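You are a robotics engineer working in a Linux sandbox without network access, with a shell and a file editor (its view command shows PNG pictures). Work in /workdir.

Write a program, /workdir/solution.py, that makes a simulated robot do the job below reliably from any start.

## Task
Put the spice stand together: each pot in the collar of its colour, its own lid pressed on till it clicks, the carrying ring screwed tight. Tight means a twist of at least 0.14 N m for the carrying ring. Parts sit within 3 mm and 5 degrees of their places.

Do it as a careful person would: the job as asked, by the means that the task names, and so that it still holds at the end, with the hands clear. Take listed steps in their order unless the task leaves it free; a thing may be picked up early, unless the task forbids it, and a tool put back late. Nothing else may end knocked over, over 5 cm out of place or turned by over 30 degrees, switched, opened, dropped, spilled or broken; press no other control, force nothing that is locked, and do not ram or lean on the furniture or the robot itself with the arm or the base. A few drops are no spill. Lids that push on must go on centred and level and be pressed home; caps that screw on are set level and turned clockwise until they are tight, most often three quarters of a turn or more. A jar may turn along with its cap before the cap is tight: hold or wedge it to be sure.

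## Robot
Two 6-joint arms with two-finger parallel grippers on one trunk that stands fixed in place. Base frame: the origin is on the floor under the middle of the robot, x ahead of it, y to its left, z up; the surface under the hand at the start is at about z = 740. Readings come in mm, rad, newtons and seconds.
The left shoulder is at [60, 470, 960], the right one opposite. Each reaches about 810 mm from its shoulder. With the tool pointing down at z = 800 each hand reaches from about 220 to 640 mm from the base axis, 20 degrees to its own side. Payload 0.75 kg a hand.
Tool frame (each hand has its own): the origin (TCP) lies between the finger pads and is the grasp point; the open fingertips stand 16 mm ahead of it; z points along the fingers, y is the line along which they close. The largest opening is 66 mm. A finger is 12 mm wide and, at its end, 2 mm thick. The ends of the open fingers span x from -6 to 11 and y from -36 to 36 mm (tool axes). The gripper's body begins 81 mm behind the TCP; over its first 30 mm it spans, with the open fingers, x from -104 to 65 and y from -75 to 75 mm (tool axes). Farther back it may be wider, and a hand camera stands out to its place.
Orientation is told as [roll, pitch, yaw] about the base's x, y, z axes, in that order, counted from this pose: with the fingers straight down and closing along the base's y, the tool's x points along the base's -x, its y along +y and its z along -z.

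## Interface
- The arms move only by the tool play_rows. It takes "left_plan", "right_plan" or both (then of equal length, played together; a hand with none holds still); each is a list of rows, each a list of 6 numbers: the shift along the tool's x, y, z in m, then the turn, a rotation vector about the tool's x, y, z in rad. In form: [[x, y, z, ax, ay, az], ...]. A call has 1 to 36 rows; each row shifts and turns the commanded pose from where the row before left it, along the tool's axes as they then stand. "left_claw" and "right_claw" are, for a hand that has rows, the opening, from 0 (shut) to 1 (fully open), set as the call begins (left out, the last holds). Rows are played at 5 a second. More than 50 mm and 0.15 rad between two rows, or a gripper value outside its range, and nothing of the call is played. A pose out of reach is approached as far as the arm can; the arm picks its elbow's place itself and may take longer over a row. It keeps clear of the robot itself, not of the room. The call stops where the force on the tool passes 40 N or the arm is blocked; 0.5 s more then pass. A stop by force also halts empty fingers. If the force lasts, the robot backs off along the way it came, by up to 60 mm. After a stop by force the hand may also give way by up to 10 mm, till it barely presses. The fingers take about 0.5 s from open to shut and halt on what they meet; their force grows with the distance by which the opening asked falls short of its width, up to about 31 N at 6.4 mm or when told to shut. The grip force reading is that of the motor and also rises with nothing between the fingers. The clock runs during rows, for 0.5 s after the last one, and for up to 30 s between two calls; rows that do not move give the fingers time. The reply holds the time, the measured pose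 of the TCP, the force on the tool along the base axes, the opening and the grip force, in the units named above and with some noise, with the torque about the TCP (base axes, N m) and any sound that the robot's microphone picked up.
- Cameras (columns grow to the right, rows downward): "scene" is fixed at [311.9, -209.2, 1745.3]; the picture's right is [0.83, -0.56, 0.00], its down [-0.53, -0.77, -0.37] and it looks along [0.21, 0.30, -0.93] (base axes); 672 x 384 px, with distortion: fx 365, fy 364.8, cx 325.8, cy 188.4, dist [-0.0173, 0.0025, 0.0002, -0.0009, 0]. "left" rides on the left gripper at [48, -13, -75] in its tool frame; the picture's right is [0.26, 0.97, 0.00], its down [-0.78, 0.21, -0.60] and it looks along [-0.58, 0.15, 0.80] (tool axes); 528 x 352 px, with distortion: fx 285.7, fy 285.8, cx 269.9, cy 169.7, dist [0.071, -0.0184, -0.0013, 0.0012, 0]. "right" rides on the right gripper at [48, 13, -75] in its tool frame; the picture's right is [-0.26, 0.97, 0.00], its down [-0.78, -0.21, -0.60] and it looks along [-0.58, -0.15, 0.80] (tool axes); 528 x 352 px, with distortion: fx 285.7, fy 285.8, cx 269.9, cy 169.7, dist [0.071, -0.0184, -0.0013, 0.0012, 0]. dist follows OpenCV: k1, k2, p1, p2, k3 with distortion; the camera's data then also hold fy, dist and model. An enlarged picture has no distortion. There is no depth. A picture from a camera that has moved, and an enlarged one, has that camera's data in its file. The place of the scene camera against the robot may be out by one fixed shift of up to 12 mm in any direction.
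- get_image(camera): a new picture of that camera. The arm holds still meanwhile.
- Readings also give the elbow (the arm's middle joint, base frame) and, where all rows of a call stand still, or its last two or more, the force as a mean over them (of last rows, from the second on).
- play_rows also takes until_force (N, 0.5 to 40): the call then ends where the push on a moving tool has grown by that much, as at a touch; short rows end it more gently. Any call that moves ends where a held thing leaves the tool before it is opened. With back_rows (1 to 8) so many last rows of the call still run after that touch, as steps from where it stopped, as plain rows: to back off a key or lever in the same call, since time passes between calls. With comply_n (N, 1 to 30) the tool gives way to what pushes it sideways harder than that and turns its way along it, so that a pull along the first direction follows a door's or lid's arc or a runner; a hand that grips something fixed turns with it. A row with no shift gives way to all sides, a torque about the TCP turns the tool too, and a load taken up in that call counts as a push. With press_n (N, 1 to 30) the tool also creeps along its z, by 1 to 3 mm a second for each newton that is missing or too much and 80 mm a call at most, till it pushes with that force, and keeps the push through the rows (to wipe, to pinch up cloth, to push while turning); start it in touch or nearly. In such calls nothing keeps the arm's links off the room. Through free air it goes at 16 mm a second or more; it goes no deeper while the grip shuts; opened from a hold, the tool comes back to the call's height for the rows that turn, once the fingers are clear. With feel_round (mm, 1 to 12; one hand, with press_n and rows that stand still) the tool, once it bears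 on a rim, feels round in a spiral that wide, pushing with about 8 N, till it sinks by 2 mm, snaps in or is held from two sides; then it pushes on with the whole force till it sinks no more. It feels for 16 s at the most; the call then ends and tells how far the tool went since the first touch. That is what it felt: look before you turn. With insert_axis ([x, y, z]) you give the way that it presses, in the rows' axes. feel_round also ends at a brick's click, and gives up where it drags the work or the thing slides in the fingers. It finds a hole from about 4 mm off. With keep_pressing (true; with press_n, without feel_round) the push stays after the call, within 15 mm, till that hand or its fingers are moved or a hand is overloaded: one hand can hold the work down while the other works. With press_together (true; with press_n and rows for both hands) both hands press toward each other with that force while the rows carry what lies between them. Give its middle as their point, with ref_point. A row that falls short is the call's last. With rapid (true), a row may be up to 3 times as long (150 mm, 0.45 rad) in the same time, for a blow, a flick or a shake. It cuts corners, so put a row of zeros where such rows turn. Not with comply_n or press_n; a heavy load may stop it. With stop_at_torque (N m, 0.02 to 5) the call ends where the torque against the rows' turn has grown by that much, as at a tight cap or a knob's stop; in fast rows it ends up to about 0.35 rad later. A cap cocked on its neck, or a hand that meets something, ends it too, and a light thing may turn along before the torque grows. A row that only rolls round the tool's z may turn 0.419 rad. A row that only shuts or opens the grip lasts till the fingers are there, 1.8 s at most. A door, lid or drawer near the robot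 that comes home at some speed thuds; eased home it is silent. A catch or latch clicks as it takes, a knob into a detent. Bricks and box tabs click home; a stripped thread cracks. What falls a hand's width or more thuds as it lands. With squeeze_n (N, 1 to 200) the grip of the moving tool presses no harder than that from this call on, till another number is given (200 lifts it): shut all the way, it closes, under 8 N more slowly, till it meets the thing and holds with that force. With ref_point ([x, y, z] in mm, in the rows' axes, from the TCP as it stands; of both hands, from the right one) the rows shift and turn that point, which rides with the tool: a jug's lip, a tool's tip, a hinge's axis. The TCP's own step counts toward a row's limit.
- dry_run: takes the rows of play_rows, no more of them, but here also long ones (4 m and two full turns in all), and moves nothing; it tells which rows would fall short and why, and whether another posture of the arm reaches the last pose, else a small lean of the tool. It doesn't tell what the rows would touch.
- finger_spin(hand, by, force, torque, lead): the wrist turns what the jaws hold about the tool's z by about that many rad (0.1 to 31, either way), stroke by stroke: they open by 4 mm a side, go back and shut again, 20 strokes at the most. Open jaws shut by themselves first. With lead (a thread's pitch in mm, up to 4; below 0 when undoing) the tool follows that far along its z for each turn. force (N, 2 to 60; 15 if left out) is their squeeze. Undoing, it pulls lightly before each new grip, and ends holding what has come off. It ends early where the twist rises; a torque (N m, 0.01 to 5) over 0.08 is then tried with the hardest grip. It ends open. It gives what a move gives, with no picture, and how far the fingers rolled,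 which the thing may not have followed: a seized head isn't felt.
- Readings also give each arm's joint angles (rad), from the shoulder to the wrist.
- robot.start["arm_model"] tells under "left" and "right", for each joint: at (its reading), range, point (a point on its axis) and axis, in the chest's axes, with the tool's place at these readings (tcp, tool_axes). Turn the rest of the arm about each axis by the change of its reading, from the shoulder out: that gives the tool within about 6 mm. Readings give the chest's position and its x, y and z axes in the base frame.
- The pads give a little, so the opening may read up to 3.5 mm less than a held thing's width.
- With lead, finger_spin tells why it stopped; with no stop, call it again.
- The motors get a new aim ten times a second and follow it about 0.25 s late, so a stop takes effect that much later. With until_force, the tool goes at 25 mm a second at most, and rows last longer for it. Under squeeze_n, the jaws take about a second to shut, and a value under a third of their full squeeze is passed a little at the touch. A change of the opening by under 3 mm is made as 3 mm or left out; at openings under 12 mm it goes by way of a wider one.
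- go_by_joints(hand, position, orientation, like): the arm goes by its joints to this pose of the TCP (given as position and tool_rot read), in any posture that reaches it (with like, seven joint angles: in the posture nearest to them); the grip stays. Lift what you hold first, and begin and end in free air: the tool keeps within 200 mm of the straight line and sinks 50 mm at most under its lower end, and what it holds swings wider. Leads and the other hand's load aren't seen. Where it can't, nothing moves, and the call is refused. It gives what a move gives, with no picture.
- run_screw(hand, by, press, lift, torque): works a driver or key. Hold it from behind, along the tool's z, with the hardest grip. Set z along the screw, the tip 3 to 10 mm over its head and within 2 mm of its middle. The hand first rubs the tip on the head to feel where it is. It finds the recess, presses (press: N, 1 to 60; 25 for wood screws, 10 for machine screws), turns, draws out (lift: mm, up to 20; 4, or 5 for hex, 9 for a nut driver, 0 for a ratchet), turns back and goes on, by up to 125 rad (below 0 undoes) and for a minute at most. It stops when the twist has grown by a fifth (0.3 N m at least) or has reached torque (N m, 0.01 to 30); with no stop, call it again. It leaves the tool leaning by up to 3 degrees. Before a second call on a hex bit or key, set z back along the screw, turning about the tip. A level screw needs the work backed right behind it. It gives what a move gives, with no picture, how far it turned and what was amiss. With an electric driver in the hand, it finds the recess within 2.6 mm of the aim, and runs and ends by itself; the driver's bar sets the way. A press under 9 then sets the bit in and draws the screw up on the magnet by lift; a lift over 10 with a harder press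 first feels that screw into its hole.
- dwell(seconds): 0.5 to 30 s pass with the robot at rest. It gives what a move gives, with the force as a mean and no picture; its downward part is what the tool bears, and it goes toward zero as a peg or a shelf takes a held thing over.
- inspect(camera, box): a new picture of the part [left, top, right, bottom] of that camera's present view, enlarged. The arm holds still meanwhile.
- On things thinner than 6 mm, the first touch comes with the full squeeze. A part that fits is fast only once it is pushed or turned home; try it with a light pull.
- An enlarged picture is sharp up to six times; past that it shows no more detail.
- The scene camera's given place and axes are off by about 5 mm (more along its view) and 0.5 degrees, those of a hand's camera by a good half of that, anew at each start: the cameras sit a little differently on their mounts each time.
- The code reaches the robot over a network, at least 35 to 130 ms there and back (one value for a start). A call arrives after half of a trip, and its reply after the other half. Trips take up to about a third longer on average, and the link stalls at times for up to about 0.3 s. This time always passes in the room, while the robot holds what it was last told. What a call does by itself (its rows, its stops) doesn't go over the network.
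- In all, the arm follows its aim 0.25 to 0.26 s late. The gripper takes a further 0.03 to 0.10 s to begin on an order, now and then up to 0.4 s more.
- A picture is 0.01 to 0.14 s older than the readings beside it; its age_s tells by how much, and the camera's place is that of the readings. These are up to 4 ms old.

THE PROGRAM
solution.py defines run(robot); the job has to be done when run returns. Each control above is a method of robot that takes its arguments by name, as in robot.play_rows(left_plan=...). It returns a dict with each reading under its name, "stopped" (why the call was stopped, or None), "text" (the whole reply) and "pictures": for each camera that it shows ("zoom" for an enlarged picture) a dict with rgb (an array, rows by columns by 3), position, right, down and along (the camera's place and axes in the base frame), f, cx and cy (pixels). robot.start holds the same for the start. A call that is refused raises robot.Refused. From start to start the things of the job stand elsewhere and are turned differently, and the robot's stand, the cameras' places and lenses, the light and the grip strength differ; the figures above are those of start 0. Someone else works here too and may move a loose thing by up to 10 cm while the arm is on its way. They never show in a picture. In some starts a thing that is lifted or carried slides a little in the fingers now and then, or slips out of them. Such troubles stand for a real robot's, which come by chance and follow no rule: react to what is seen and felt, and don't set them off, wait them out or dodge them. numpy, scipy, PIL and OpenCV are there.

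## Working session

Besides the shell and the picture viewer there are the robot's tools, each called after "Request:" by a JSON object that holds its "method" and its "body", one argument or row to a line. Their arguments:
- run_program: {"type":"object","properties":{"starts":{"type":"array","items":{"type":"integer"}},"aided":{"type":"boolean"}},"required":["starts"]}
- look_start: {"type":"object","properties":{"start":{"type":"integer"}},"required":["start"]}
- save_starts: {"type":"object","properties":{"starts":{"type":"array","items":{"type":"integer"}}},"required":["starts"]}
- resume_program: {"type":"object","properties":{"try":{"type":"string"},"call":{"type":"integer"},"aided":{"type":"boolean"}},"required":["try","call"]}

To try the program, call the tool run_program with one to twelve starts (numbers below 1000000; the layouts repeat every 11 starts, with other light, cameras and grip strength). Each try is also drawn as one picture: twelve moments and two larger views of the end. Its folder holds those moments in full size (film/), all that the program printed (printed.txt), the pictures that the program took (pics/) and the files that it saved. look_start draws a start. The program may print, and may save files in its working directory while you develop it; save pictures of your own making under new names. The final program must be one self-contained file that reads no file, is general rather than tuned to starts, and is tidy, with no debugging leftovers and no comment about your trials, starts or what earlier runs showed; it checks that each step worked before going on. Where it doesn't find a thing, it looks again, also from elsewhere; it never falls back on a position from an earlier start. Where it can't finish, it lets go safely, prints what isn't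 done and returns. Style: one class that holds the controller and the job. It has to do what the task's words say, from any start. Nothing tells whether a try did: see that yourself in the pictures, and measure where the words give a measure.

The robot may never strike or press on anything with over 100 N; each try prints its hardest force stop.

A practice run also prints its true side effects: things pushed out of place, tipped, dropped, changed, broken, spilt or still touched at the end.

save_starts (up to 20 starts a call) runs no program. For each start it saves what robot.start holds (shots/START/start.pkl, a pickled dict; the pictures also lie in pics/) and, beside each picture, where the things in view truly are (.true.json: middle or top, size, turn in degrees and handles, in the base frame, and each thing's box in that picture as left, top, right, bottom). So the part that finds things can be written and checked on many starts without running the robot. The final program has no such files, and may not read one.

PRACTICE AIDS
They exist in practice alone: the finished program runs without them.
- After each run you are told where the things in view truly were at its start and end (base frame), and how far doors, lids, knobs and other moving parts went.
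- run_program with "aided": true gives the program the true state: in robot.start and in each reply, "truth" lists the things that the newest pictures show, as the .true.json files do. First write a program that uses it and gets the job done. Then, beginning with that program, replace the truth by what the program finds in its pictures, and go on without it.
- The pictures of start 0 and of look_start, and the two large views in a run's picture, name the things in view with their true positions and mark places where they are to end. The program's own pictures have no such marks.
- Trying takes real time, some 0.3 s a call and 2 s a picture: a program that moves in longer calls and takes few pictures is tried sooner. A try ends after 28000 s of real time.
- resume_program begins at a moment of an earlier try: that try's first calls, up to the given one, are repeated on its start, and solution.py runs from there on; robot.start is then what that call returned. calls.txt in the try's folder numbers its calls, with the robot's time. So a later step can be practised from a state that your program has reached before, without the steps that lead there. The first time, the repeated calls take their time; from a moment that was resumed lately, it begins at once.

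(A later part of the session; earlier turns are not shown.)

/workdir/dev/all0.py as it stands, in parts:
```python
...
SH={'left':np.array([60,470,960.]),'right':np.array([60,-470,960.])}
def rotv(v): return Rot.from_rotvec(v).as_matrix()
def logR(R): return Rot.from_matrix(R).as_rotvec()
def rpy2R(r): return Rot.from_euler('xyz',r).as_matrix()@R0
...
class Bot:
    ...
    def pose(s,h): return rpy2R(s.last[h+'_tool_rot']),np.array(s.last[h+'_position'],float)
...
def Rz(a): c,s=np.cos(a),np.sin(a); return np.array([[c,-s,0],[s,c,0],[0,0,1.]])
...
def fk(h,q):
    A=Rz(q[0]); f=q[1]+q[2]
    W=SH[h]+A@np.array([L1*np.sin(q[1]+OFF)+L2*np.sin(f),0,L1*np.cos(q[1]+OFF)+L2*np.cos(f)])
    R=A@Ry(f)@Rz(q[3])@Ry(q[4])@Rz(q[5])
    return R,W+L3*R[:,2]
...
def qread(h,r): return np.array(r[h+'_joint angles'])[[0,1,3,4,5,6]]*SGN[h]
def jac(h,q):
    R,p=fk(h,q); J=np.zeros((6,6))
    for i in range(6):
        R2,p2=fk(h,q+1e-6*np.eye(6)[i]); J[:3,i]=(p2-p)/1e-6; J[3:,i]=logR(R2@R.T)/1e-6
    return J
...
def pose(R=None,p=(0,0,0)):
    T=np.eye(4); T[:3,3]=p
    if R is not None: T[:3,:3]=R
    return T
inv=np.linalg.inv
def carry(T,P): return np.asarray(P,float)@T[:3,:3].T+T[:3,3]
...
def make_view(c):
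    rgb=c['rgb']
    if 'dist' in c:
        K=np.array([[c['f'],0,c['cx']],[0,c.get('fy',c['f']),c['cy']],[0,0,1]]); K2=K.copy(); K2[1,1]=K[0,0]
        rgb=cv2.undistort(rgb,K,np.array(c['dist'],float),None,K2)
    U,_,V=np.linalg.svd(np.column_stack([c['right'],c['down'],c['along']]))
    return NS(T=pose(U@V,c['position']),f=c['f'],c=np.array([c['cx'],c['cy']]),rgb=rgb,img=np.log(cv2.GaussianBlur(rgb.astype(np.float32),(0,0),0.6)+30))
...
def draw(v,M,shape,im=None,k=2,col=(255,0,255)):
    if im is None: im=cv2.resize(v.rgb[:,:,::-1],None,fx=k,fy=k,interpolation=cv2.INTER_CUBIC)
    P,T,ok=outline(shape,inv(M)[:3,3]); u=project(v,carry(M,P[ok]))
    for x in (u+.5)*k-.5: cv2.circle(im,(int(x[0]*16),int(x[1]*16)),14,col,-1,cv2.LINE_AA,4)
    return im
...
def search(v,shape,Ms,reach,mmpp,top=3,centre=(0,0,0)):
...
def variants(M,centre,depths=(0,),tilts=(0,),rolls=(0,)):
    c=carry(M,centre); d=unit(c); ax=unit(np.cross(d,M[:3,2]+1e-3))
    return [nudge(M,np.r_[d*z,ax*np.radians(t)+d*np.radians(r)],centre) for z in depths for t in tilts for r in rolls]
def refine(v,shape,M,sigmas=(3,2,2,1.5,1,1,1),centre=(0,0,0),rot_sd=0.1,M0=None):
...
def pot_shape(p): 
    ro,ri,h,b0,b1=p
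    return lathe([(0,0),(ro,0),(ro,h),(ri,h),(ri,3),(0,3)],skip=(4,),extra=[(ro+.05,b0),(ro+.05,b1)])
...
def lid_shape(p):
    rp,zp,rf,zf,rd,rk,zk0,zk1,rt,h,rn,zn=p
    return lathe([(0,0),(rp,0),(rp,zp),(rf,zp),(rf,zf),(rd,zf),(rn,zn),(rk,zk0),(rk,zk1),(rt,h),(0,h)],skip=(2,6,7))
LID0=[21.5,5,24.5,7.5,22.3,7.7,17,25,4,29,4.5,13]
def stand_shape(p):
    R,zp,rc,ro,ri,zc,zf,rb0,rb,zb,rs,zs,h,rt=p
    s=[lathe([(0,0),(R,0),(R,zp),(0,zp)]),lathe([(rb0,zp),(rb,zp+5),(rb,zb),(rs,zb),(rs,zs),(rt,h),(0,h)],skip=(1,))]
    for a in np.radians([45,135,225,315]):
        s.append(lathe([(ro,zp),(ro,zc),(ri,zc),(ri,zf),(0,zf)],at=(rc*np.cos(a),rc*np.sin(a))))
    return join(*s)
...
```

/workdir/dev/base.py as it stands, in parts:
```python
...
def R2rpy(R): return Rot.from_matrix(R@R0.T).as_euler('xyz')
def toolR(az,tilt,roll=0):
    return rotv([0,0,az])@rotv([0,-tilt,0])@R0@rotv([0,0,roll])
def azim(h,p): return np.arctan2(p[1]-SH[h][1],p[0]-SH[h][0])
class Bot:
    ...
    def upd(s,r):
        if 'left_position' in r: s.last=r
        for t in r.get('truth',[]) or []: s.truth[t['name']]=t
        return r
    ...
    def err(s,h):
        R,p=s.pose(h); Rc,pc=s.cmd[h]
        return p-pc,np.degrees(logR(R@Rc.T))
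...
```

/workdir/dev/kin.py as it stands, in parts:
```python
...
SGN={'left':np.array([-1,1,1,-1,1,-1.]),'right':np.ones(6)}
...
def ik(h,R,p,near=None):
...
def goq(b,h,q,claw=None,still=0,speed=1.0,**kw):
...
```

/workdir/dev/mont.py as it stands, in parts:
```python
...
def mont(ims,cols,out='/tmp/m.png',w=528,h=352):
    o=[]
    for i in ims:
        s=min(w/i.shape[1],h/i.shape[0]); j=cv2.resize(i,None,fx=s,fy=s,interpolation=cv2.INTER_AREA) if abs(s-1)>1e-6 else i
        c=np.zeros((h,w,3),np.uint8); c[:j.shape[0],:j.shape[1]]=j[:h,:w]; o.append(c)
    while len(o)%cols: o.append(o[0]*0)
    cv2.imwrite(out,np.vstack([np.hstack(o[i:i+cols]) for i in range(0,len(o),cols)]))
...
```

```bash
cd /workdir; cat dev/vis0.py dev/vis1.py dev/shapes0.py
```

```text
from types import SimpleNamespace as NS
from scipy import ndimage
def pose(R=None,p=(0,0,0)):
    T=np.eye(4); T[:3,3]=p
    if R is not None: T[:3,:3]=R
    return T
inv=np.linalg.inv
def carry(T,P): return np.asarray(P,float)@T[:3,:3].T+T[:3,3]
def unit(v): return v/np.maximum(np.linalg.norm(v,axis=-1,keepdims=True),1e-12)
def make_view(c):
    rgb=c['rgb']
    if 'dist' in c:
        K=np.array([[c['f'],0,c['cx']],[0,c.get('fy',c['f']),c['cy']],[0,0,1]]); K2=K.copy(); K2[1,1]=K[0,0]
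        rgb=cv2.undistort(rgb,K,np.array(c['dist'],float),None,K2)
    U,_,V=np.linalg.svd(np.column_stack([c['right'],c['down'],c['along']]))
    return NS(T=pose(U@V,c['position']),f=c['f'],c=np.array([c['cx'],c['cy']]),rgb=rgb,img=np.log(cv2.GaussianBlur(rgb.astype(np.float32),(0,0),0.6)+30))
def project(v,P): return v.f*P[...,:2]/P[...,2:]+v.c
def hidden(parts,P,eye):
    D=unit(eye-P); out=np.zeros(len(P),bool)
    with np.errstate(all='ignore'):
      for (cx,cy),prof in parts:
        x,y,z=P[:,0]-cx,P[:,1]-cy,P[:,2]
        for (r1,z1),(r2,z2) in zip(prof[:-1],prof[1:]):
            if abs(z2-z1)<1e-6:
                t=(z1-z)/D[:,2]; r=np.hypot(x+t*D[:,0],y+t*D[:,1])
                out|=(t>0.5)&(r>min(r1,r2))&(r<max(r1,r2))
            else:
                k=(r2-r1)/(z2-z1); m=r1+k*(z-z1)
                a=D[:,0]**2+D[:,1]**2-(k*D[:,2])**2; b=x*D[:,0]+y*D[:,1]-m*k*D[:,2]; c=x*x+y*y-m*m
                s=np.sqrt(b*b-a*c)
                for t in ((-b+s)/a,(-b-s)/a):
                    h=z+t*D[:,2]
                    out|=(t>0.5)&(h>min(z1,z2))&(h<max(z1,z2))
    return out
def outline(shape,eye,gap=2.0,cull=True):
    Ps,Ts=[],[]
    for (cx,cy),r,z in shape.circles:
        n=shape.counts.setdefault(len(Ps),max(10,int(2*np.pi*r/gap))); a=np.arange(n)*2*np.pi/n
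        Ps.append(np.column_stack([cx+r*np.cos(a),cy+r*np.sin(a),z+0*a])); Ts.append(np.column_stack([-np.sin(a),np.cos(a),0*a]))
    ok=[np.ones(len(p),bool) for p in Ps]; off=[p*0 for p in Ps]
    for (cx,cy),(r1,z1),(r2,z2) in shape.walls:
        k=(r2-r1)/(z2-z1); c=(r1+k*(eye[2]-z1))/np.hypot(eye[0]-cx,eye[1]-cy)
        n=shape.counts.setdefault(len(Ps),max(2,int(abs(z2-z1)/gap))); s=(np.arange(n)+.5)/n
        for sg in (1,-1):
            a=np.arctan2(eye[1]-cy,eye[0]-cx)+sg*np.arccos(np.clip(c,-1,1)); e=np.array([np.cos(a),np.sin(a),0])
            A=np.array([cx,cy,z1])+r1*e; B=np.array([cx,cy,z2])+r2*e
            Ps.append(A+s[:,None]*(B-A)); Ts.append(np.tile(unit(B-A),(n,1))); ok.append(np.full(n,abs(c)<1)); off.append(np.tile(e*0.1,(n,1)))
    if shape.torus:
        zc,R,r=shape.torus; a=np.linspace(-2.6,2.6,44)
        C=np.column_stack([R*np.sin(a),0*a,zc+R*np.cos(a)]); t=np.column_stack([np.cos(a),0*a,-np.sin(a)])
        for sg in (1,-1):
            Ps.append(C+sg*r*unit(np.cross(t,eye-C))); Ts.append(t); ok.append(np.ones(len(a),bool)); off.append(C*0)
    P,T,ok,off=map(np.concatenate,(Ps,Ts,ok,off))
    if not cull: return P,T
    return P,T,ok&~hidden(shape.parts,P+off,eye)
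def image_edges(v,M,P,T):
    Q=carry(M,P); u=project(v,Q); d=unit(project(v,Q+0.1*T@M[:3,:3].T)-u)
    return u,np.stack([-d[:,1],d[:,0]],1)
def sample(img,u): return cv2.remap(img,u[...,0].astype(np.float32),u[...,1].astype(np.float32),cv2.INTER_LINEAR,borderMode=cv2.BORDER_REPLICATE)
def find_edges(v,u,n,sigma):
    s=np.arange(-2.5*sigma-2,2.5*sigma+2.01,0.5); t=np.stack([n[:,1],-n[:,0]],1)
    g=u[:,None]+s[None,:,None]*n[:,None]
    prof=sum(sample(v.img,g+k*t[:,None]) for k in (-1.5,0,1.5))/3
    m=np.linalg.norm(ndimage.gaussian_filter1d(prof,1.2,axis=1,order=1),axis=2)*2
    pk=np.zeros(m.shape,bool); pk[:,1:-1]=(m[:,1:-1]>=m[:,:-2])&(m[:,1:-1]>m[:,2:])
    sc=pk*m/(m+0.08)*np.exp(-s**2/(2*sigma**2))
    k=np.clip(sc.argmax(1),1,len(s)-2); i=np.arange(len(u))
    a,b,c=m[i,k-1],m[i,k],m[i,k+1]
    d=s[k]+0.25*np.clip((a-c)/np.minimum(a-2*b+c,-1e-9),-1,1)
    H,W=v.img.shape[:2]
    w=pk[i,k]*b**2/(b**2+0.06**2)*(u[:,0]>3)&(u[:,1]>3) if False else pk[i,k]*b**2/(b**2+0.06**2)*((u[:,0]>3)&(u[:,1]>3)&(u[:,0]<W-4)&(u[:,1]<H-4))
    return d,w
def draw(v,M,shape,im=None,k=2,col=(255,0,255)):
    if im is None: im=cv2.resize(v.rgb[:,:,::-1],None,fx=k,fy=k,interpolation=cv2.INTER_CUBIC)
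    P,T,ok=outline(shape,inv(M)[:3,3]); u=project(v,carry(M,P[ok]))
    for x in (u+.5)*k-.5: cv2.circle(im,(int(x[0]*16),int(x[1]*16)),14,col,-1,cv2.LINE_AA,4)
    return im
O=(0,0)
def lathe(prof,at=O,skip=(),extra=(),torus=None):
    return NS(parts=[(at,prof)],circles=[(at,r,z) for i,(r,z) in enumerate(prof) if r>0 and i not in skip]+[(at,r,z) for r,z in extra],
              walls=[(at,a,b) for a,b in zip(prof[:-1],prof[1:]) if b[1]>a[1]+0.01],torus=torus,counts={})
def join(*s): return NS(parts=sum((x.parts for x in s),[]),circles=sum((x.circles for x in s),[]),walls=sum((x.walls for x in s),[]),torus=None,counts={})
from numpy.lib.stride_tricks import sliding_window_view
NB=12
def edge_maps(v,k):
    im=cv2.resize(v.img,None,fx=k,fy=k,interpolation=cv2.INTER_AREA if k<1 else cv2.INTER_LINEAR)
    gx=cv2.Sobel(im,cv2.CV_32F,1,0,scale=1/8); gy=cv2.Sobel(im,cv2.CV_32F,0,1,scale=1/8)
    xx,xy,yy=(gx*gx).sum(2),(gx*gy).sum(2),(gy*gy).sum(2)
    tot=xx+yy; out=[]
    for a in np.arange(NB)*np.pi/NB:
        c,s=np.cos(a),np.sin(a); e=(c*c*xx+2*c*s*xy+s*s*yy)/(tot+1e-9)
        out.append(cv2.GaussianBlur((e**4*tot/(tot+0.05**2)).astype(np.float32),(0,0),0.7))
    return np.array(out)
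def search(v,shape,Ms,reach,mmpp,top=3,centre=(0,0,0)):
    c=carry(Ms[0],centre); k=c[2]/v.f/mmpp; S=int(reach/mmpp); E=edge_maps(v,k)
    pad=2*S+1; H,W=E.shape[1:]
    win=sliding_window_view(np.pad(E,((0,0),(pad,pad),(pad,pad))),(2*S+1,2*S+1),(1,2))
    P,T,ok=outline(shape,inv(Ms[0])[:3,3]); P,T=P[ok],T[ok]; st=max(1,len(P)//250); P,T=P[::st],T[::st]
    res=[]
    for M in Ms:
        u,n=image_edges(v,M,P,T); u=np.rint((u+.5)*k-.5).astype(int)
        b=np.rint(np.arctan2(n[:,1],n[:,0])/np.pi*NB).astype(int)%NB
        g=(u[:,0]>-S)&(u[:,1]>-S)&(u[:,0]<W+S)&(u[:,1]<H+S)
        sc=win[b[g],u[g,1]+pad-S,u[g,0]+pad-S].sum(0)/len(P)
        y,x=np.unravel_index(sc.argmax(),sc.shape); c=carry(M,centre)
        w=project(v,c)+np.array([x-S,y-S])/k; d=unit(np.r_[(w-v.c)/v.f,1])
        res.append((sc[y,x],pose(rotv(np.cross(unit(c),d)))@M))
    res.sort(key=lambda r:-r[0]); return res[:top]
def nudge(M,x,centre):
    c=carry(M,centre); R=rotv(x[3:]); return pose(R,c-R@c+x[:3])@M
def variants(M,centre,depths=(0,),tilts=(0,),rolls=(0,)):
    c=carry(M,centre); d=unit(c); ax=unit(np.cross(d,M[:3,2]+1e-3))
    return [nudge(M,np.r_[d*z,ax*np.radians(t)+d*np.radians(r)],centre) for z in depths for t in tilts for r in rolls]
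def refine(v,shape,M,sigmas=(3,2,2,1.5,1,1,1),centre=(0,0,0),rot_sd=0.1,M0=None):
    M0=M if M0 is None else M0
    for it,sg in enumerate(sigmas):
        if it%3==0: P,T,ok=outline(shape,inv(M)[:3,3]); P,T=P[ok],T[ok]
        u,n=image_edges(v,M,P,T); d,w=find_edges(v,u,n,sg)
        Q=carry(M,P); g=np.column_stack([n,-(n*Q[:,:2]).sum(1)/Q[:,2]])*v.f/Q[:,2:]
        J=np.hstack([g,np.cross(Q-carry(M,centre),g)]); x=np.zeros(6)
        prior=np.diag([1e-3]*3+[1/rot_sd**2]*3); x0=np.r_[0,0,0,logR(M0[:3,:3]@M[:3,:3].T)]
        for _ in range(4):
            ww=w/(1+((d-J@x)/(0.5*sg))**2)
            x=np.linalg.solve(J.T@(J*ww[:,None])+prior,J.T@(ww*d)+prior@x0)
        M=nudge(M,x,centre)
    return M,float(np.mean(w*np.exp(-(d-J@x)**2/2)))
def pot_shape(p): 
    ro,ri,h,b0,b1=p
    return lathe([(0,0),(ro,0),(ro,h),(ri,h),(ri,3),(0,3)],skip=(4,),extra=[(ro+.05,b0),(ro+.05,b1)])
POT0=[24,22,38,15,33]
def lid_shape(p):
    rp,zp,rf,zf,rd,rk,zk0,zk1,rt,h,rn,zn=p
    return lathe([(0,0),(rp,0),(rp,zp),(rf,zp),(rf,zf),(rd,zf),(rn,zn),(rk,zk0),(rk,zk1),(rt,h),(0,h)],skip=(2,6,7))
LID0=[21.5,5,24.5,7.5,22.3,7.7,17,25,4,29,4.5,13]
def stand_shape(p):
    R,zp,rc,ro,ri,zc,zf,rb0,rb,zb,rs,zs,h,rt=p
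    s=[lathe([(0,0),(R,0),(R,zp),(0,zp)]),lathe([(rb0,zp),(rb,zp+5),(rb,zb),(rs,zb),(rs,zs),(rt,h),(0,h)],skip=(1,))]
    for a in np.radians([45,135,225,315]):
        s.append(lathe([(ro,zp),(ro,zc),(ri,zc),(ri,zf),(0,zf)],at=(rc*np.cos(a),rc*np.sin(a))))
    return join(*s)
STAND0=[91,5,55,27.3,25,18,6,16.5,13,20,3,30.5,32,2]
def ring_shape(p):
    rf,z1,r2,z2,r3,z3,r4,z4,r5,z5,zc,R,r,rh=p
    s=lathe([(rh,0),(rf,0),(rf,z1),(r2,z2),(r3,z3),(r4,z4),(r5,z5),(3,z5+5)],skip=(4,5,7),torus=(zc,R,r))
    s.parts.append((O,[(0,0.01),(rh,0.01)])); return s
RING0=[13,4,8,10,5,18,4.5,52,7.5,57,78.5,16.5,4,4]
```

```bash
cd /workdir; cat dev/e6.py dev/fit_fingers.py dev/mont.py; cat tt.py
```

```text
def run(robot):
    b=Bot(robot); T=dict(b.truth); rng=np.random.default_rng(1)
    CAM={'left':np.array([48,-13,-75.]),'right':np.array([48,13,-75.])}
    for h in SH:
        o='right' if h=='left' else 'left'; p=SH[o]+[300,0,20]; goq(b,o,ik(o,toolR(0,0),p))
        n=0
        while n<22:
            names=[k for k in T if 'pot' in k and T[k]['tilt']==0]+['round spice stand']*4
            name=names[rng.integers(len(names))]; c=np.array(T[name]['centre']); st='stand' in name
            R=toolR(azim(h,c)+rng.uniform(-.7,.7),rng.uniform(-.1,.7),rng.uniform(-.3,.3))
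            d=unit(np.array([-0.45,rng.uniform(-.05,.05),0.89])); p=c-R@(CAM[h]+d*(rng.uniform(200,280) if st else rng.uniform(140,200)))
            q=ik(h,R,p)
            if q is None or q[4]<0.3 or q[2]<0.45 or p[2]<835 or p[0]>640: continue
            b.go(h,b.cmd[h][0],b.cmd[h][1]+[0,0,10]) if b.cmd[h][1][2]<850 else 0
            goq(b,h,q,still=2)
            R,p=b.pose(h); cam=dict(position=p+R@CAM[h],f=285.7,cx=270,cy=170,rgb=np.zeros((352,528)),right=R@[.256*(1 if h=='left' else -1),.967,0],down=R@[-.775,.205*(1 if h=='left' else -1),-.597],along=R@[-.577,.153*(1 if h=='left' else -1),.802])
            if n==0: b.pic(h,[120,30,420,230],tag='f')
            b.pic(h,zbox(cam,c,100 if st else 50),tag=name); b.log[-1]['cmd']=q; n+=1
        b.go(h,b.cmd[h][0],b.cmd[h][1]+[-60,0,40])
    b.save()
import sys,glob; sys.path.insert(0,'/workdir/dev')
from all0 import *
from mont import mont
from scipy.optimize import least_squares
def fedges(p,w,h):
    P=[];T=[]
    for sg in (1,-1):
        x1,x2,dy,th,sx1,sx2,sy,siy=p[:8]
        y=w/2+dy
        segs=[((x1,y,16),(x2,y,16),(.1,.9,8)),((x1,y,16),(x1-sx1*30,y+siy*30,-14),(.05,1,12)),((x2,y+th,16),(x2+sx2*20,y+th+sy*20,-4),(.05,1,12))]
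        for A,B,(a,b,n) in segs:
            A=np.array(A)*[1,sg,1];B=np.array(B)*[1,sg,1]; s=np.linspace(a,b,n)[:,None]
            P.append(A+s*(B-A)); T.append(np.tile(unit(B-A),(n,1)))
    return np.concatenate(P),np.concatenate(T)
G=[]
for f in sorted(glob.glob('/workdir/runs/009*/log.pkl')):
    L=pickle.load(open(f,'rb'))
    for h in SH:
        g=[]
        for l in L:
            if l['tag']=='f' and l['cam']==h and l['read'][h+'_grip_width']>35:
                v=make_view(l['pic']); T=pose(rpy2R(l['read'][h+'_tool_rot']),l['read'][h+'_position'])
                g.append((v,inv(v.T)@T,l['read'][h+'_grip_width']))
        G.append((h,g,f))
for h in SH:
    C=[inv(x[1]) for hh,g,f in G if hh==h for x in g]; print(h); np.set_printoptions(precision=4); print(np.mean(C,0)[:3]); print([x[2] for x in G[0][1]])
np.set_printoptions(precision=2)

g=[g for h,g,f in G if h=='left' and 'start4' in f][0]
man=[[((115,92),(112,141),(0,345),(110,88),(0,95)),((452,178),(431,215),(463,350),(457,177),(525,218))],[((171,106),(164,152),(75,350),(166,102),(0,125)),((403,167),(386,205),(405,350),(408,166),(525,246))]]
def f0(z):
    o=[(z[:16]-[-3,8,0,2,.36,.36,.28,0]*2)*([1,1,1,1,10,10,10,10]*2),z[16:]*.1]
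    for (v,M,w),m in zip(g,man):
        P,T=fedges(z[:16],w,'left'); u=project(v,carry(nudge(M,np.r_[z[16:],0,0,0],(0,0,0)),P)).reshape(2,32,2)
        for uu,(a,b,c,d,e) in zip(u[::-1],m):
            for sl,A,B in ((slice(0,8),a,b),(slice(8,20),b,c),(slice(20,32),d,e)):
                t=unit(np.subtract(B,A)); o.append((uu[sl]-A)@[-t[1],t[0]])
    return np.concatenate(o)
r=least_squares(f0,np.r_[[-3,8,0,2,.36,.36,.28,0]*2,0,0,0]); print(r.x,abs(r.fun).max())
p=np.array([-2.5,7.5,0,1.8,.33,.26,.28,.085]*2); p0=p.copy(); X=[]
for h,g,f in G:
    v,M,w=g[0]; E=edge_maps(v,0.5); P,T=fedges(p,w,h); best=(-1,)
    r=np.arange(-7,7.1,1.)
    D=np.stack(np.meshgrid(r*1.3,np.arange(-7,7.1,.5),np.arange(-7,7.1,.5)),-1).reshape(-1,3)[:,::-1]
    u,n=image_edges(v,M,P,T); b=np.rint(np.arctan2(n[:,1],n[:,0])/np.pi*NB).astype(int)%NB
    U=np.rint(project(v,carry(M,P)[None]+D[:,None])*.5).astype(int); sc=E[b,U[...,1].clip(0,E.shape[1]-1),U[...,0].clip(0,E.shape[2]-1)].mean(1)
    X.append(np.r_[D[sc.argmax()],0,0,0])
X=np.array(X)
for it,sg in enumerate([5,4,4,3,3,3,2,2,1.5,1.5,1,1]):
    obs=[]
    for (h,g,f),x in zip(G,X):
        for v,M,w in g:
            P,T=fedges(p,w,h); u,n=image_edges(v,nudge(M,x,(0,0,0)),P,T); d,wt=find_edges(v,u,n,sg); obs.append((u+d[:,None]*n,n,np.sqrt(wt)))
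    def fn(z):
        q=z[:16]; XX=z[16:].reshape(-1,6); out=[(q-p0)*.3]; k=0
        for (h,g,f),x in zip(G,XX):
            for v,M,w in g:
                u,n,wt=obs[k]; k+=1; out.append(((project(v,carry(nudge(M,x,(0,0,0)),fedges(q,w,h)[0]))-u)*n).sum(1)*wt)
            out.append(x*[.15,.15,.15,100,100,100])
        return np.concatenate(out)
    r=least_squares(fn,np.r_[p,X.ravel()],loss='cauchy',f_scale=sg*.6,max_nfev=6,x_scale='jac'); p=r.x[:16]; X=r.x[16:].reshape(-1,6)
print(p.round(3).tolist(),np.median(abs(r.fun)))
ims=[]
for (h,g,f),x in zip(G,X):
    print(h,f[-14:-8],g[0][1][:3,:3].T@x[:3],np.degrees(x[3:]))
    v,M,w=g[len(ims)%2]; im=v.rgb[:,:,::-1].copy()
    for u in project(v,carry(nudge(M,x,(0,0,0)),fedges(p,w,h)[0])): cv2.circle(im,(int(u[0]*16),int(u[1]*16)),20,(255,0,255),-1,cv2.LINE_AA,4)
    ims.append(im)
mont(ims[:6],3,w=450,h=300)
import sys,cv2,glob,numpy as np
def mont(ims,cols,out='/tmp/m.png',w=528,h=352):
    o=[]
    for i in ims:
        s=min(w/i.shape[1],h/i.shape[0]); j=cv2.resize(i,None,fx=s,fy=s,interpolation=cv2.INTER_AREA) if abs(s-1)>1e-6 else i
        c=np.zeros((h,w,3),np.uint8); c[:j.shape[0],:j.shape[1]]=j[:h,:w]; o.append(c)
    while len(o)%cols: o.append(o[0]*0)
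    cv2.imwrite(out,np.vstack([np.hstack(o[i:i+cols]) for i in range(0,len(o),cols)]))
if __name__=='__main__':
    ims=[]
    for f in sys.argv[2:]:
        i=cv2.imread(f); cv2.putText(i,f.split('/')[-1][:-4],(5,18),0,0.6,(0,255,255),2); ims.append(i)
    mont(ims,int(sys.argv[1]))
import json,sys
for s in range(20):
    t=json.load(open(f'shots/{s}/pics/000_scene.true.json'))['things']
    print('---',s)
    for x in t: print('  ',x['name'],x['centre'],x['size'],x['yaw'],x['tilt'],x['foot_top_z'], {k:v for k,v in x.items() if k not in ('name','centre','size','yaw','tilt','foot_top_z','box')} or '')
```

```bash
cd /workdir
cat > dev/an10.py <<'E'
import sys,glob; sys.path.insert(0,'/workdir/dev')
from all0 import *
from mont import mont
POT=pot_shape([24,22,37.6,14.5,32.7]); LID=lid_shape(LID0); ST=stand_shape([91,5.5,56,27.6,25.6,17.6,5.4,15.8,13,20,3,30.5,32,2])
out={}
for f in sorted(glob.glob('/workdir/runs/010*/log.pkl')):
    L=pickle.load(open(f,'rb')); ims=[]
    for l in L:
        if l['tag']=='f': continue
        t=l['truth'][l['tag']]; v=make_view(l['pic']); c=np.array(t['centre'],float)
        sh,hh=(ST,32) if 'stand' in l['tag'] else (LID,29) if 'lid' in l['tag'] else (POT,38)
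        W=pose(Rz(np.radians(t['yaw'])),c-[0,0,hh/2]); M0=inv(v.T)@W; cen=(0,0,hh/2)
        t0=time.time()
        cands=search(v,sh,variants(M0,cen,depths=(-12,-6,0,6,12),tilts=(-4,0,4),rolls=(-4,0,4)),30,1.0 if sh is not ST else 1.5,top=3,centre=cen)
        res=[refine(v,sh,M,centre=cen,M0=M0) for s,M in cands]
        M,s=max(res,key=lambda r:r[1])
        l['M']=M; l['W']=W; l['s']=s; l['vT']=v.T
        Wm=v.T@M
        print(f[-14:-8],l['cam'],l['tag'][:12].ljust(12),'%.2f'%s,carry(Wm,cen)-c,np.degrees(logR(Wm[:3,:3]@W[:3,:3].T)),'%.1f'%(time.time()-t0))
        ims.append(draw(v,M,sh,k=1))
    out[f]=[{k:x for k,x in l.items() if k!='pic'} for l in L if 'M' in l]
    mont(ims,8,out='/tmp/m%s.png'%f[-10:-8],w=200,h=134)
pickle.dump(out,open('/tmp/an10.pkl','wb'))
E
python3 dev/an10.py | awk 'NR<=50'
```

```text
tart15 left blue pot lid 0.56 [ 6.04  1.08 -0.3 ] [-1.48  0.22 -0.  ] 0.0
tart15 left round spice  0.62 [ 7.28 -2.42  5.65] [-1.71  1.48  2.49] 0.1
tart15 left round spice  0.61 [ 2.39 -6.84  6.9 ] [-1.43  1.74  2.07] 0.1
tart15 left red pot lid  0.55 [ 7.52 -3.49  0.6 ] [-2.07  0.54  0.  ] 0.0
tart15 left round spice  0.64 [6.2 2.4 2.7] [-1.97  1.41  2.54] 0.1
tart15 left round spice  0.62 [ 7.1  -2.32  6.32] [-1.68  1.67  2.47] 0.1
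tart15 left red spice po 0.74 [ 6.78 -1.02 -1.  ] [-2.45  0.06  0.  ] 0.0
tart15 left round spice  0.59 [ 4.96 -2.96  3.88] [-1.54  1.32  2.51] 0.1
tart15 left white spice  0.78 [ 5.89 -1.88  0.5 ] [-1.9   0.81 -0.  ] 0.0
tart15 left round spice  0.59 [ 2.27 -6.54  4.03] [-1.33  1.24  2.06] 0.1
tart15 left green spice  0.68 [ 7.73  4.37 -0.72] [-2.08  0.29 -0.  ] 0.0
tart15 left round spice  0.63 [ 4.78 -0.08  2.43] [-1.79  1.29  2.37] 0.1
tart15 left round spice  0.59 [ 3.06 -2.8   1.75] [-1.41  0.92  1.87] 0.1
tart15 left white spice  0.84 [ 5.26  0.13 -1.46] [-1.64  0.01  0.  ] 0.0
tart15 left round spice  0.59 [ 5.67 -4.17  5.28] [-1.5   1.39  2.47] 0.1
tart15 left round spice  0.66 [ 7.53 -4.68  9.22] [-1.55  1.83  2.27] 0.1
tart15 left white spice  0.86 [ 4.73 -0.78 -1.58] [-1.66  0.05 -0.  ] 0.0
tart15 left round spice  0.56 [ 3.9  -5.48  4.7 ] [-1.43  1.25  2.32] 0.1
tart15 left round spice  0.53 [ 4.23 -4.47  4.18] [-1.41  1.32  2.41] 0.1
tart15 left round spice  0.57 [ 3.33 -5.13  4.02] [-1.28  1.41  2.3 ] 0.1
tart15 left red spice po 0.74 [ 6.72 -4.77  3.26] [-1.98  0.93 -0.  ] 0.0
tart15 left round spice  0.57 [5.21 1.49 2.39] [-1.98  1.26  2.23] 0.1
tart15 right round spice  0.67 [ 2.09 20.97 19.57] [ 6.25  0.43 -1.39] 0.1
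tart15 right blue spice p 0.87 [3.27 8.42 2.97] [ 6.01 -1.6   0.  ] 0.0
tart15 right white pot li 0.70 [ 4.96 16.43  8.31] [ 5.78 -1.21  0.  ] 0.0
tart15 right round spice  0.66 [ 6.74 26.4  26.96] [ 6.9  -0.44 -0.68] 0.1
tart15 right round spice  0.64 [ 2.   25.06 14.5 ] [ 6.15  0.67 -0.22] 0.1
tart15 right round spice  0.67 [-5.56 12.1   5.45] [ 5.2   1.77 -1.66] 0.1
tart15 right round spice  0.65 [-0.74 21.65 15.85] [ 6.22  0.79 -1.08] 0.1
tart15 right round spice  0.55 [ 2.65 18.86 16.1 ] [ 7.05  0.48 -1.17] 0.1
tart15 right round spice  0.65 [ 2.74 15.51 19.41] [ 6.23  0.5  -2.15] 0.1
tart15 right round spice  0.67 [ 9.48  5.11 23.76] [ 5.9  -0.2  -3.64] 0.1
tart15 right round spice  0.68 [ 1.98 10.99 18.86] [ 6.15  0.79 -2.44] 0.1
tart15 right blue spice p 0.78 [ 4.77 12.09  4.09] [ 6.05 -1.82  0.  ] 0.0
tart15 right round spice  0.67 [ 8.57  3.7  22.75] [ 6.    0.15 -3.45] 0.1
tart15 right round spice  0.73 [22.2   3.44 29.75] [ 4.62 -1.16 -5.05] 0.1
tart15 right round spice  0.65 [-2.98 20.31 12.18] [ 6.2   1.16 -0.95] 0.1
tart15 right round spice  0.65 [ 4.55 19.84 22.36] [ 6.22  0.28 -1.95] 0.1
tart15 right round spice  0.67 [ 3.57 25.8  24.32] [ 6.21 -0.04 -1.27] 0.1
tart15 right green pot li 0.71 [10.   11.7   9.55] [ 4.42 -2.31 -0.  ] 0.0
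tart15 right round spice  0.70 [-6.77  9.99  8.57] [ 5.87  2.3  -1.5 ] 0.1
tart15 right round spice  0.73 [19.15  8.55 30.78] [ 4.99 -1.19 -4.6 ] 0.1
tart15 right round spice  0.68 [-6.52 11.46  6.93] [ 6.    2.18 -1.43] 0.1
tart15 right round spice  0.75 [16.31  6.65 28.33] [ 5.08 -0.92 -4.64] 0.1
tart23 left blue pot lid 0.62 [-2.65  4.54 -0.76] [ 0.23  0.77 -0.  ] 0.0
tart23 left round spice  0.65 [-3.07  3.84  0.37] [-0.29  1.66  1.18] 0.1
tart23 left round spice  0.64 [-3.57  3.83  3.47] [-0.35  1.65  0.91] 0.1
tart23 left red pot lid  0.62 [-2.39  0.05 -1.84] [-1.07  0.38  0.  ] 0.0
tart23 left round spice  0.70 [-0.94  8.19 -1.84] [0.26 1.27 1.76] 0.1
tart23 left round spice  0.65 [-2.91  2.7   1.82] [-0.49  1.64  1.03] 0.1
```

```bash
cd /workdir; cat > dev/an10b.py <<'E'
import sys,glob; sys.path.insert(0,'/workdir/dev')
from all0 import *
from scipy.optimize import least_squares
D=pickle.load(open('/tmp/an10.pkl','rb'))
def tau(h,q):
    # gravity-like levers
    f=q[1]+q[2]; R,p=fk(h,q); J=jac(h,q); 
    W=p-200*R[:,2]; 
    return J[2]/600
def model(h,l,x,use):
    q=qread(h,l['read']); Tr=pose(rpy2R(l['read'][h+'_tool_rot']),l['read'][h+'_position']); C=inv(Tr)@l['vT']
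    dq=x[:6]*use[0]+x[6:12]*use[1]*tau(h,q)+x[21:27]*use[4]*np.clip((l['cmd']-q)/0.003,-1,1)
    T=pose(*fk(h,q+dq))@inv(pose(*fk(h,q)))@Tr
    X=pose(rotv(x[12:15]*use[2]),x[15:18]*1000*use[2])
    return pose(None,x[18:21]*1000*use[3])@T@X@C
for f,L in D.items():
  for h in SH:
    LL=[l for l in L if l['cam']==h]
    for use in ([0,0,1,0,0],[1,0,1,0,0],[1,1,1,0,0],[1,1,1,1,0],[1,1,1,0,1]):
        def fn(x,raw=False):
            o=[]
            for l in LL:
                Wm=model(h,l,x,use)@l['M']; c=(0,0,18)
                e=np.r_[carry(Wm,c)-carry(l['W'],c),np.degrees(logR(Wm[:3,:3]@l['W'][:3,:3].T))]
                if 'stand' not in l['tag']: e[5]=0; e[3:]*=0.3
                o.append(e)
            o=np.array(o)
            if raw: return o
            return np.r_[(o*[1,1,1,3,3,3]).ravel(),x[:12]/0.03,x[12:15]/.05,x[15:21]/.005,x[21:]/0.01]
        r=least_squares(fn,np.zeros(27),loss='soft_l1'); o=fn(r.x,True)
        print(f[-14:-8],h,use,'rms',np.sqrt((o**2).mean(0)),'dq',np.degrees(r.x[:6]).round(1),'sag',np.degrees(r.x[6:12]).round(1),'rot',np.degrees(r.x[12:15]).round(1),'t',(r.x[15:18]*1000).round(1),(r.x[18:21]*1000).round(1) if use[3] else np.degrees(r.x[21:]).round(2) if use[4] else '')
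E
python3 dev/an10b.py
```

```text
tart15 left [0, 0, 1, 0, 0] rms [2.08 1.3  2.32 0.26 0.51 0.37] dq [0. 0. 0. 0. 0. 0.] sag [0. 0. 0. 0. 0. 0.] rot [-1.1  0.5  2.8] t [ 5.5 -1.   0.1] 
tart15 left [1, 0, 1, 0, 0] rms [0.6  0.26 1.33 0.08 0.11 0.08] dq [-0.5  0.4 -0.   1.4 -0.2  0.5] sag [-0. -0. -0. -0.  0. -0.] rot [-0.4 -0.1  1.2] t [ 5.   0.2 -2.8] 
tart15 left [1, 1, 1, 0, 0] rms [0.6  0.27 1.17 0.09 0.12 0.08] dq [-0.5 -0.7  0.4  1.4 -0.3  0.5] sag [-0.  -0.8  0.3 -0.2 -0.3  0. ] rot [-0.3  0.   1.2] t [ 4.9  0.1 -1.4] 
tart15 left [1, 1, 1, 1, 0] rms [0.45 0.35 1.08 0.09 0.12 0.08] dq [-0.4 -0.9  0.5  1.4 -0.3  0.5] sag [ 0.  -0.9  0.1 -0.4 -0.1  0. ] rot [-0.3 -0.1  1.3] t [ 5.4  0.3 -1.5] [ 0.4 -1.9 -0. ]
tart15 left [1, 1, 1, 0, 1] rms [0.57 0.29 1.04 0.09 0.11 0.08] dq [-0.5 -0.7  0.6  1.4 -0.3  0.5] sag [-0.  -0.9  0.7 -0.  -0.2 -0. ] rot [-0.3  0.   1.2] t [ 5.  -0.1 -1.7] [-0.02  0.05  0.04 -0.02 -0.01 -0.01]
tart15 right [0, 0, 1, 0, 0] rms [13.8   4.82  7.81  0.75  3.03  2.15] dq [0. 0. 0. 0. 0. 0.] sag [0. 0. 0. 0. 0. 0.] rot [ 4.1  3.8 -3.1] t [ 6.9 -5.5  6.2] 
tart15 right [1, 0, 1, 0, 0] rms [1.93 2.02 3.09 0.33 0.34 0.18] dq [ 0.8  2.3 -2.5 -4.6  3.8 -0.1] sag [ 0.  0. -0.  0.  0. -0.] rot [ 0.2  0.5 -0.2] t [ 2.4 -0.6 -1.8] 
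tart15 right [1, 1, 1, 0, 0] rms [1.81 2.06 3.04 0.34 0.33 0.14] dq [ 0.8  1.2 -1.9 -4.6  3.6 -0.1] sag [-0.  -1.   0.8  1.4 -0.7 -0. ] rot [ 0.1  0.6 -0.2] t [ 2.4 -0.3 -1. ] 
tart15 right [1, 1, 1, 1, 0] rms [1.78 1.89 2.82 0.33 0.27 0.15] dq [ 1.1  0.  -0.6 -4.6  3.6  0. ] sag [-0.  -0.7 -0.4 -0.   0.1 -0. ] rot [ 0.3  0.2 -0.1] t [6.1 1.  0.4] [10.4  3.3 -0. ]
tart15 right [1, 1, 1, 0, 1] rms [1.89 1.91 3.04 0.34 0.34 0.14] dq [ 0.7  1.3 -2.2 -4.8  3.6 -0.1] sag [ 0.  -0.9  0.4  1.6 -0.1 -0. ] rot [ 0.1  0.7 -0.2] t [ 2.8  0.  -1.3] [-0.07 -0.02  0.01 -0.13 -0.06 -0.16]
tart23 left [0, 0, 1, 0, 0] rms [1.97 3.05 2.18 0.65 0.23 0.33] dq [0. 0. 0. 0. 0. 0.] sag [0. 0. 0. 0. 0. 0.] rot [-0.7 -0.9  1.5] t [-2.7  0.1  2.5] 
tart23 left [1, 0, 1, 0, 0] rms [0.78 0.73 0.82 0.08 0.13 0.05] dq [-0.6 -0.   0.2  1.  -1.2  0. ] sag [ 0.  0.  0. -0.  0. -0.] rot [ 0.1 -0.3  0.3] t [-0.5  2.4  2.1] 
tart23 left [1, 1, 1, 0, 0] rms [0.68 0.71 0.69 0.08 0.13 0.04] dq [-0.6 -0.7  0.7  1.  -1.2  0. ] sag [ 0.  -0.7  0.9 -0.8  0.4  0. ] rot [ 0.  -0.3  0.3] t [-0.6  2.5  2.2] 
tart23 left [1, 1, 1, 1, 0] rms [0.3  0.31 0.66 0.08 0.12 0.04] dq [-0.2 -0.2  0.   1.1 -1.2  0.2] sag [-0.  -0.3 -0.  -0.6 -0.   0. ] rot [ 0.2 -0.3  0.5] t [-1.3  3.   1.9] [-3.7 -2.9 -0.1]
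tart23 left [1, 1, 1, 0, 1] rms [0.67 0.71 0.68 0.08 0.13 0.05] dq [-0.6 -0.7  0.7  1.  -1.1  0. ] sag [-0.  -0.8  0.9 -0.7  0.3  0. ] rot [ 0.  -0.3  0.3] t [-0.6  2.6  2.3] [ 0.01  0.01  0.01 -0.01  0.02  0.02]
tart23 right [0, 0, 1, 0, 0] rms [7.79 2.91 2.53 0.44 1.54 1.03] dq [0. 0. 0. 0. 0. 0.] sag [0. 0. 0. 0. 0. 0.] rot [-1.3 -1.9  1.6] t [-0.9  5.  -3.4] 
tart23 right [1, 0, 1, 0, 0] rms [0.63 0.91 0.46 0.16 0.26 0.06] dq [-0.1 -0.6  0.9  1.6 -2.1  0.2] sag [ 0. -0. -0.  0. -0. -0.] rot [ 0.  -0.3  0.4] t [ 3.9  2.6 -1.5] 
tart23 right [1, 1, 1, 0, 0] rms [0.54 0.93 0.5  0.13 0.19 0.1 ] dq [-0.1 -1.   0.8  1.7 -2.   0.2] sag [-0.  -0.1 -0.6 -1.8  0.7  0. ] rot [ 0.1 -0.3  0.4] t [ 3.6  2.5 -0.3] 
tart23 right [1, 1, 1, 1, 0] rms [0.31 0.22 0.37 0.11 0.1  0.04] dq [-0.4 -0.9  0.2  1.6 -2.1  0.1] sag [ 0.  -0.4 -0.3 -0.5  0.6 -0. ] rot [-0.1  0.   0.2] t [ 1.7  1.3 -0.3] [-6.6 -0.5 -1.4]
tart23 right [1, 1, 1, 0, 1] rms [0.54 0.87 0.47 0.13 0.18 0.11] dq [-0.1 -1.1  0.7  1.7 -2.   0.2] sag [ 0.  -0.1 -1.  -1.8  0.8 -0. ] rot [ 0.1 -0.4  0.4] t [3.5 2.5 0.3] [ 0.02 -0.03 -0.03  0.01 -0.04  0.06]
tart41 left [0, 0, 1, 0, 0] rms [5.8  4.19 4.54 0.66 1.56 1.17] dq [0. 0. 0. 0. 0. 0.] sag [0. 0. 0. 0. 0. 0.] rot [-1.9  1.5  0.8] t [ 0.8 -3.3 -0.4] 
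tart41 left [1, 0, 1, 0, 0] rms [1.11 0.53 0.98 0.09 0.09 0.05] dq [-1.4  0.8 -0.7  4.   0.5 -0.7] sag [ 0.  0. -0.  0. -0.  0.] rot [ 0.2 -0.1 -1.9] t [ 1.6 -0.6 -3.9] 
tart41 left [1, 1, 1, 0, 0] rms [1.02 0.52 1.01 0.09 0.09 0.05] dq [-1.4  0.5 -0.2  4.   0.4 -0.6] sag [ 0.  -0.3  0.9 -0.2 -1.   0. ] rot [ 0.2 -0.2 -2. ] t [ 1.7 -0.7 -3.8] 
tart41 left [1, 1, 1, 1, 0] rms [0.39 0.34 0.66 0.08 0.12 0.06] dq [-1.1 -0.6  0.4  4.   0.3 -0.5] sag [-0.  -0.8  0.2 -0.7 -0.4 -0. ] rot [ 0.2 -0.4 -1.8] t [ 2.8 -0.9 -2.5] [ 2.4 -4.7  0.8]
tart41 left [1, 1, 1, 0, 1] rms [0.82 0.32 0.96 0.11 0.09 0.06] dq [-1.3  0.1 -0.   3.9  0.4 -0.6] sag [-0.  -0.6  1.1  0.1 -1.   0. ] rot [ 0.2 -0.1 -1.9] t [ 1.5 -1.  -3.4] [-0.04  0.04  0.06 -0.13  0.1  -0.08]
tart41 right [0, 0, 1, 0, 0] rms [4.47 1.76 2.08 0.43 0.93 0.63] dq [0. 0. 0. 0. 0. 0.] sag [0. 0. 0. 0. 0. 0.] rot [-1.2 -1.   1.6] t [-0.2  2.2  3.3] 
tart41 right [1, 0, 1, 0, 0] rms [0.56 0.92 0.43 0.12 0.21 0.06] dq [-0.3 -0.1  0.   1.7 -0.7  0.1] sag [ 0. -0. -0.  0.  0. -0.] rot [-0.1 -0.3  0.3] t [2.1 0.4 4.5] 
tart41 right [1, 1, 1, 0, 0] rms [0.45 0.86 0.35 0.14 0.18 0.06] dq [-0.3 -0.6  0.2  1.7 -0.6  0.1] sag [-0.  -0.4  0.3 -1.1  1.   0. ] rot [-0.  -0.3  0.3] t [1.9 0.2 4.7] 
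tart41 right [1, 1, 1, 1, 0] rms [0.26 0.26 0.33 0.11 0.11 0.04] dq [-0.7 -0.5 -0.3  1.7 -0.6  0. ] sag [ 0.  -0.4  0.1 -0.4  0.2 -0. ] rot [-0.1 -0.   0.1] t [ 0.5 -0.4  3.8] [-5.   1.2 -2.8]
tart41 right [1, 1, 1, 0, 1] rms [0.43 0.81 0.41 0.13 0.17 0.07] dq [-0.4 -0.6  0.2  1.6 -0.6  0.1] sag [-0.  -0.4  0.  -0.9  0.7 -0. ] rot [-0.  -0.3  0.3] t [1.9 0.4 5.1] [ 0.02  0.02 -0.01  0.13  0.02  0.08]
```

```bash
cd /workdir
cat > dev/e7.py <<'E'
def run(robot):
    b=Bot(robot); rng=np.random.default_rng(2); log=[]
    for h in SH:
        o='right' if h=='left' else 'left'
        r=b.upd(robot.go_by_joints(hand=o,position=list(SH[o]+[300,0,20]),orientation=[0,0,0]))
        for n in range(7):
            while True:
                p=np.array([rng.uniform(330,600),rng.uniform(-50,400)*(1 if h=='left' else -1),rng.uniform(880,920)])
                R=toolR(azim(h,p)+rng.uniform(-1,1),rng.uniform(-.1,.6),rng.uniform(-2,2)); q=ik(h,R,p)
                if q is not None and q[4]>.3 and q[2]>.55: break
            t=b.last['time']; s=q*SGN[h]
            try: r=b.upd(robot.go_by_joints(hand=h,position=[float(x) for x in p],orientation=[float(x) for x in R2rpy(R)],like=[float(x) for x in np.insert(s,2,0)]))
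            except robot.Refused as e: print('refused',e); continue
            b.cmd[h]=(R,p)
            print(h,'%.1f'%(r['time']-t),r['stopped'],(q-qread(h,r))*1000,b.err(h)[0])
            if n==0: print(r['text'])
            for k in range(3):
                r=b.upd(robot.dwell(seconds=0.6)); log.append((h,q,{k:v for k,v in r.items() if k!='pictures'}))
                if k==0: print('      dwell',(q-qread(h,r))*1000)
                q=q+rng.uniform(-1,1,6)*[.01,.04,.02,.015,.01,.01]; goq(b,h,q)
    pickle.dump(log,open('log.pkl','wb'))
E
cat dev/base.py dev/kin.py dev/e7.py > solution.py
```

```text
(no output)
```

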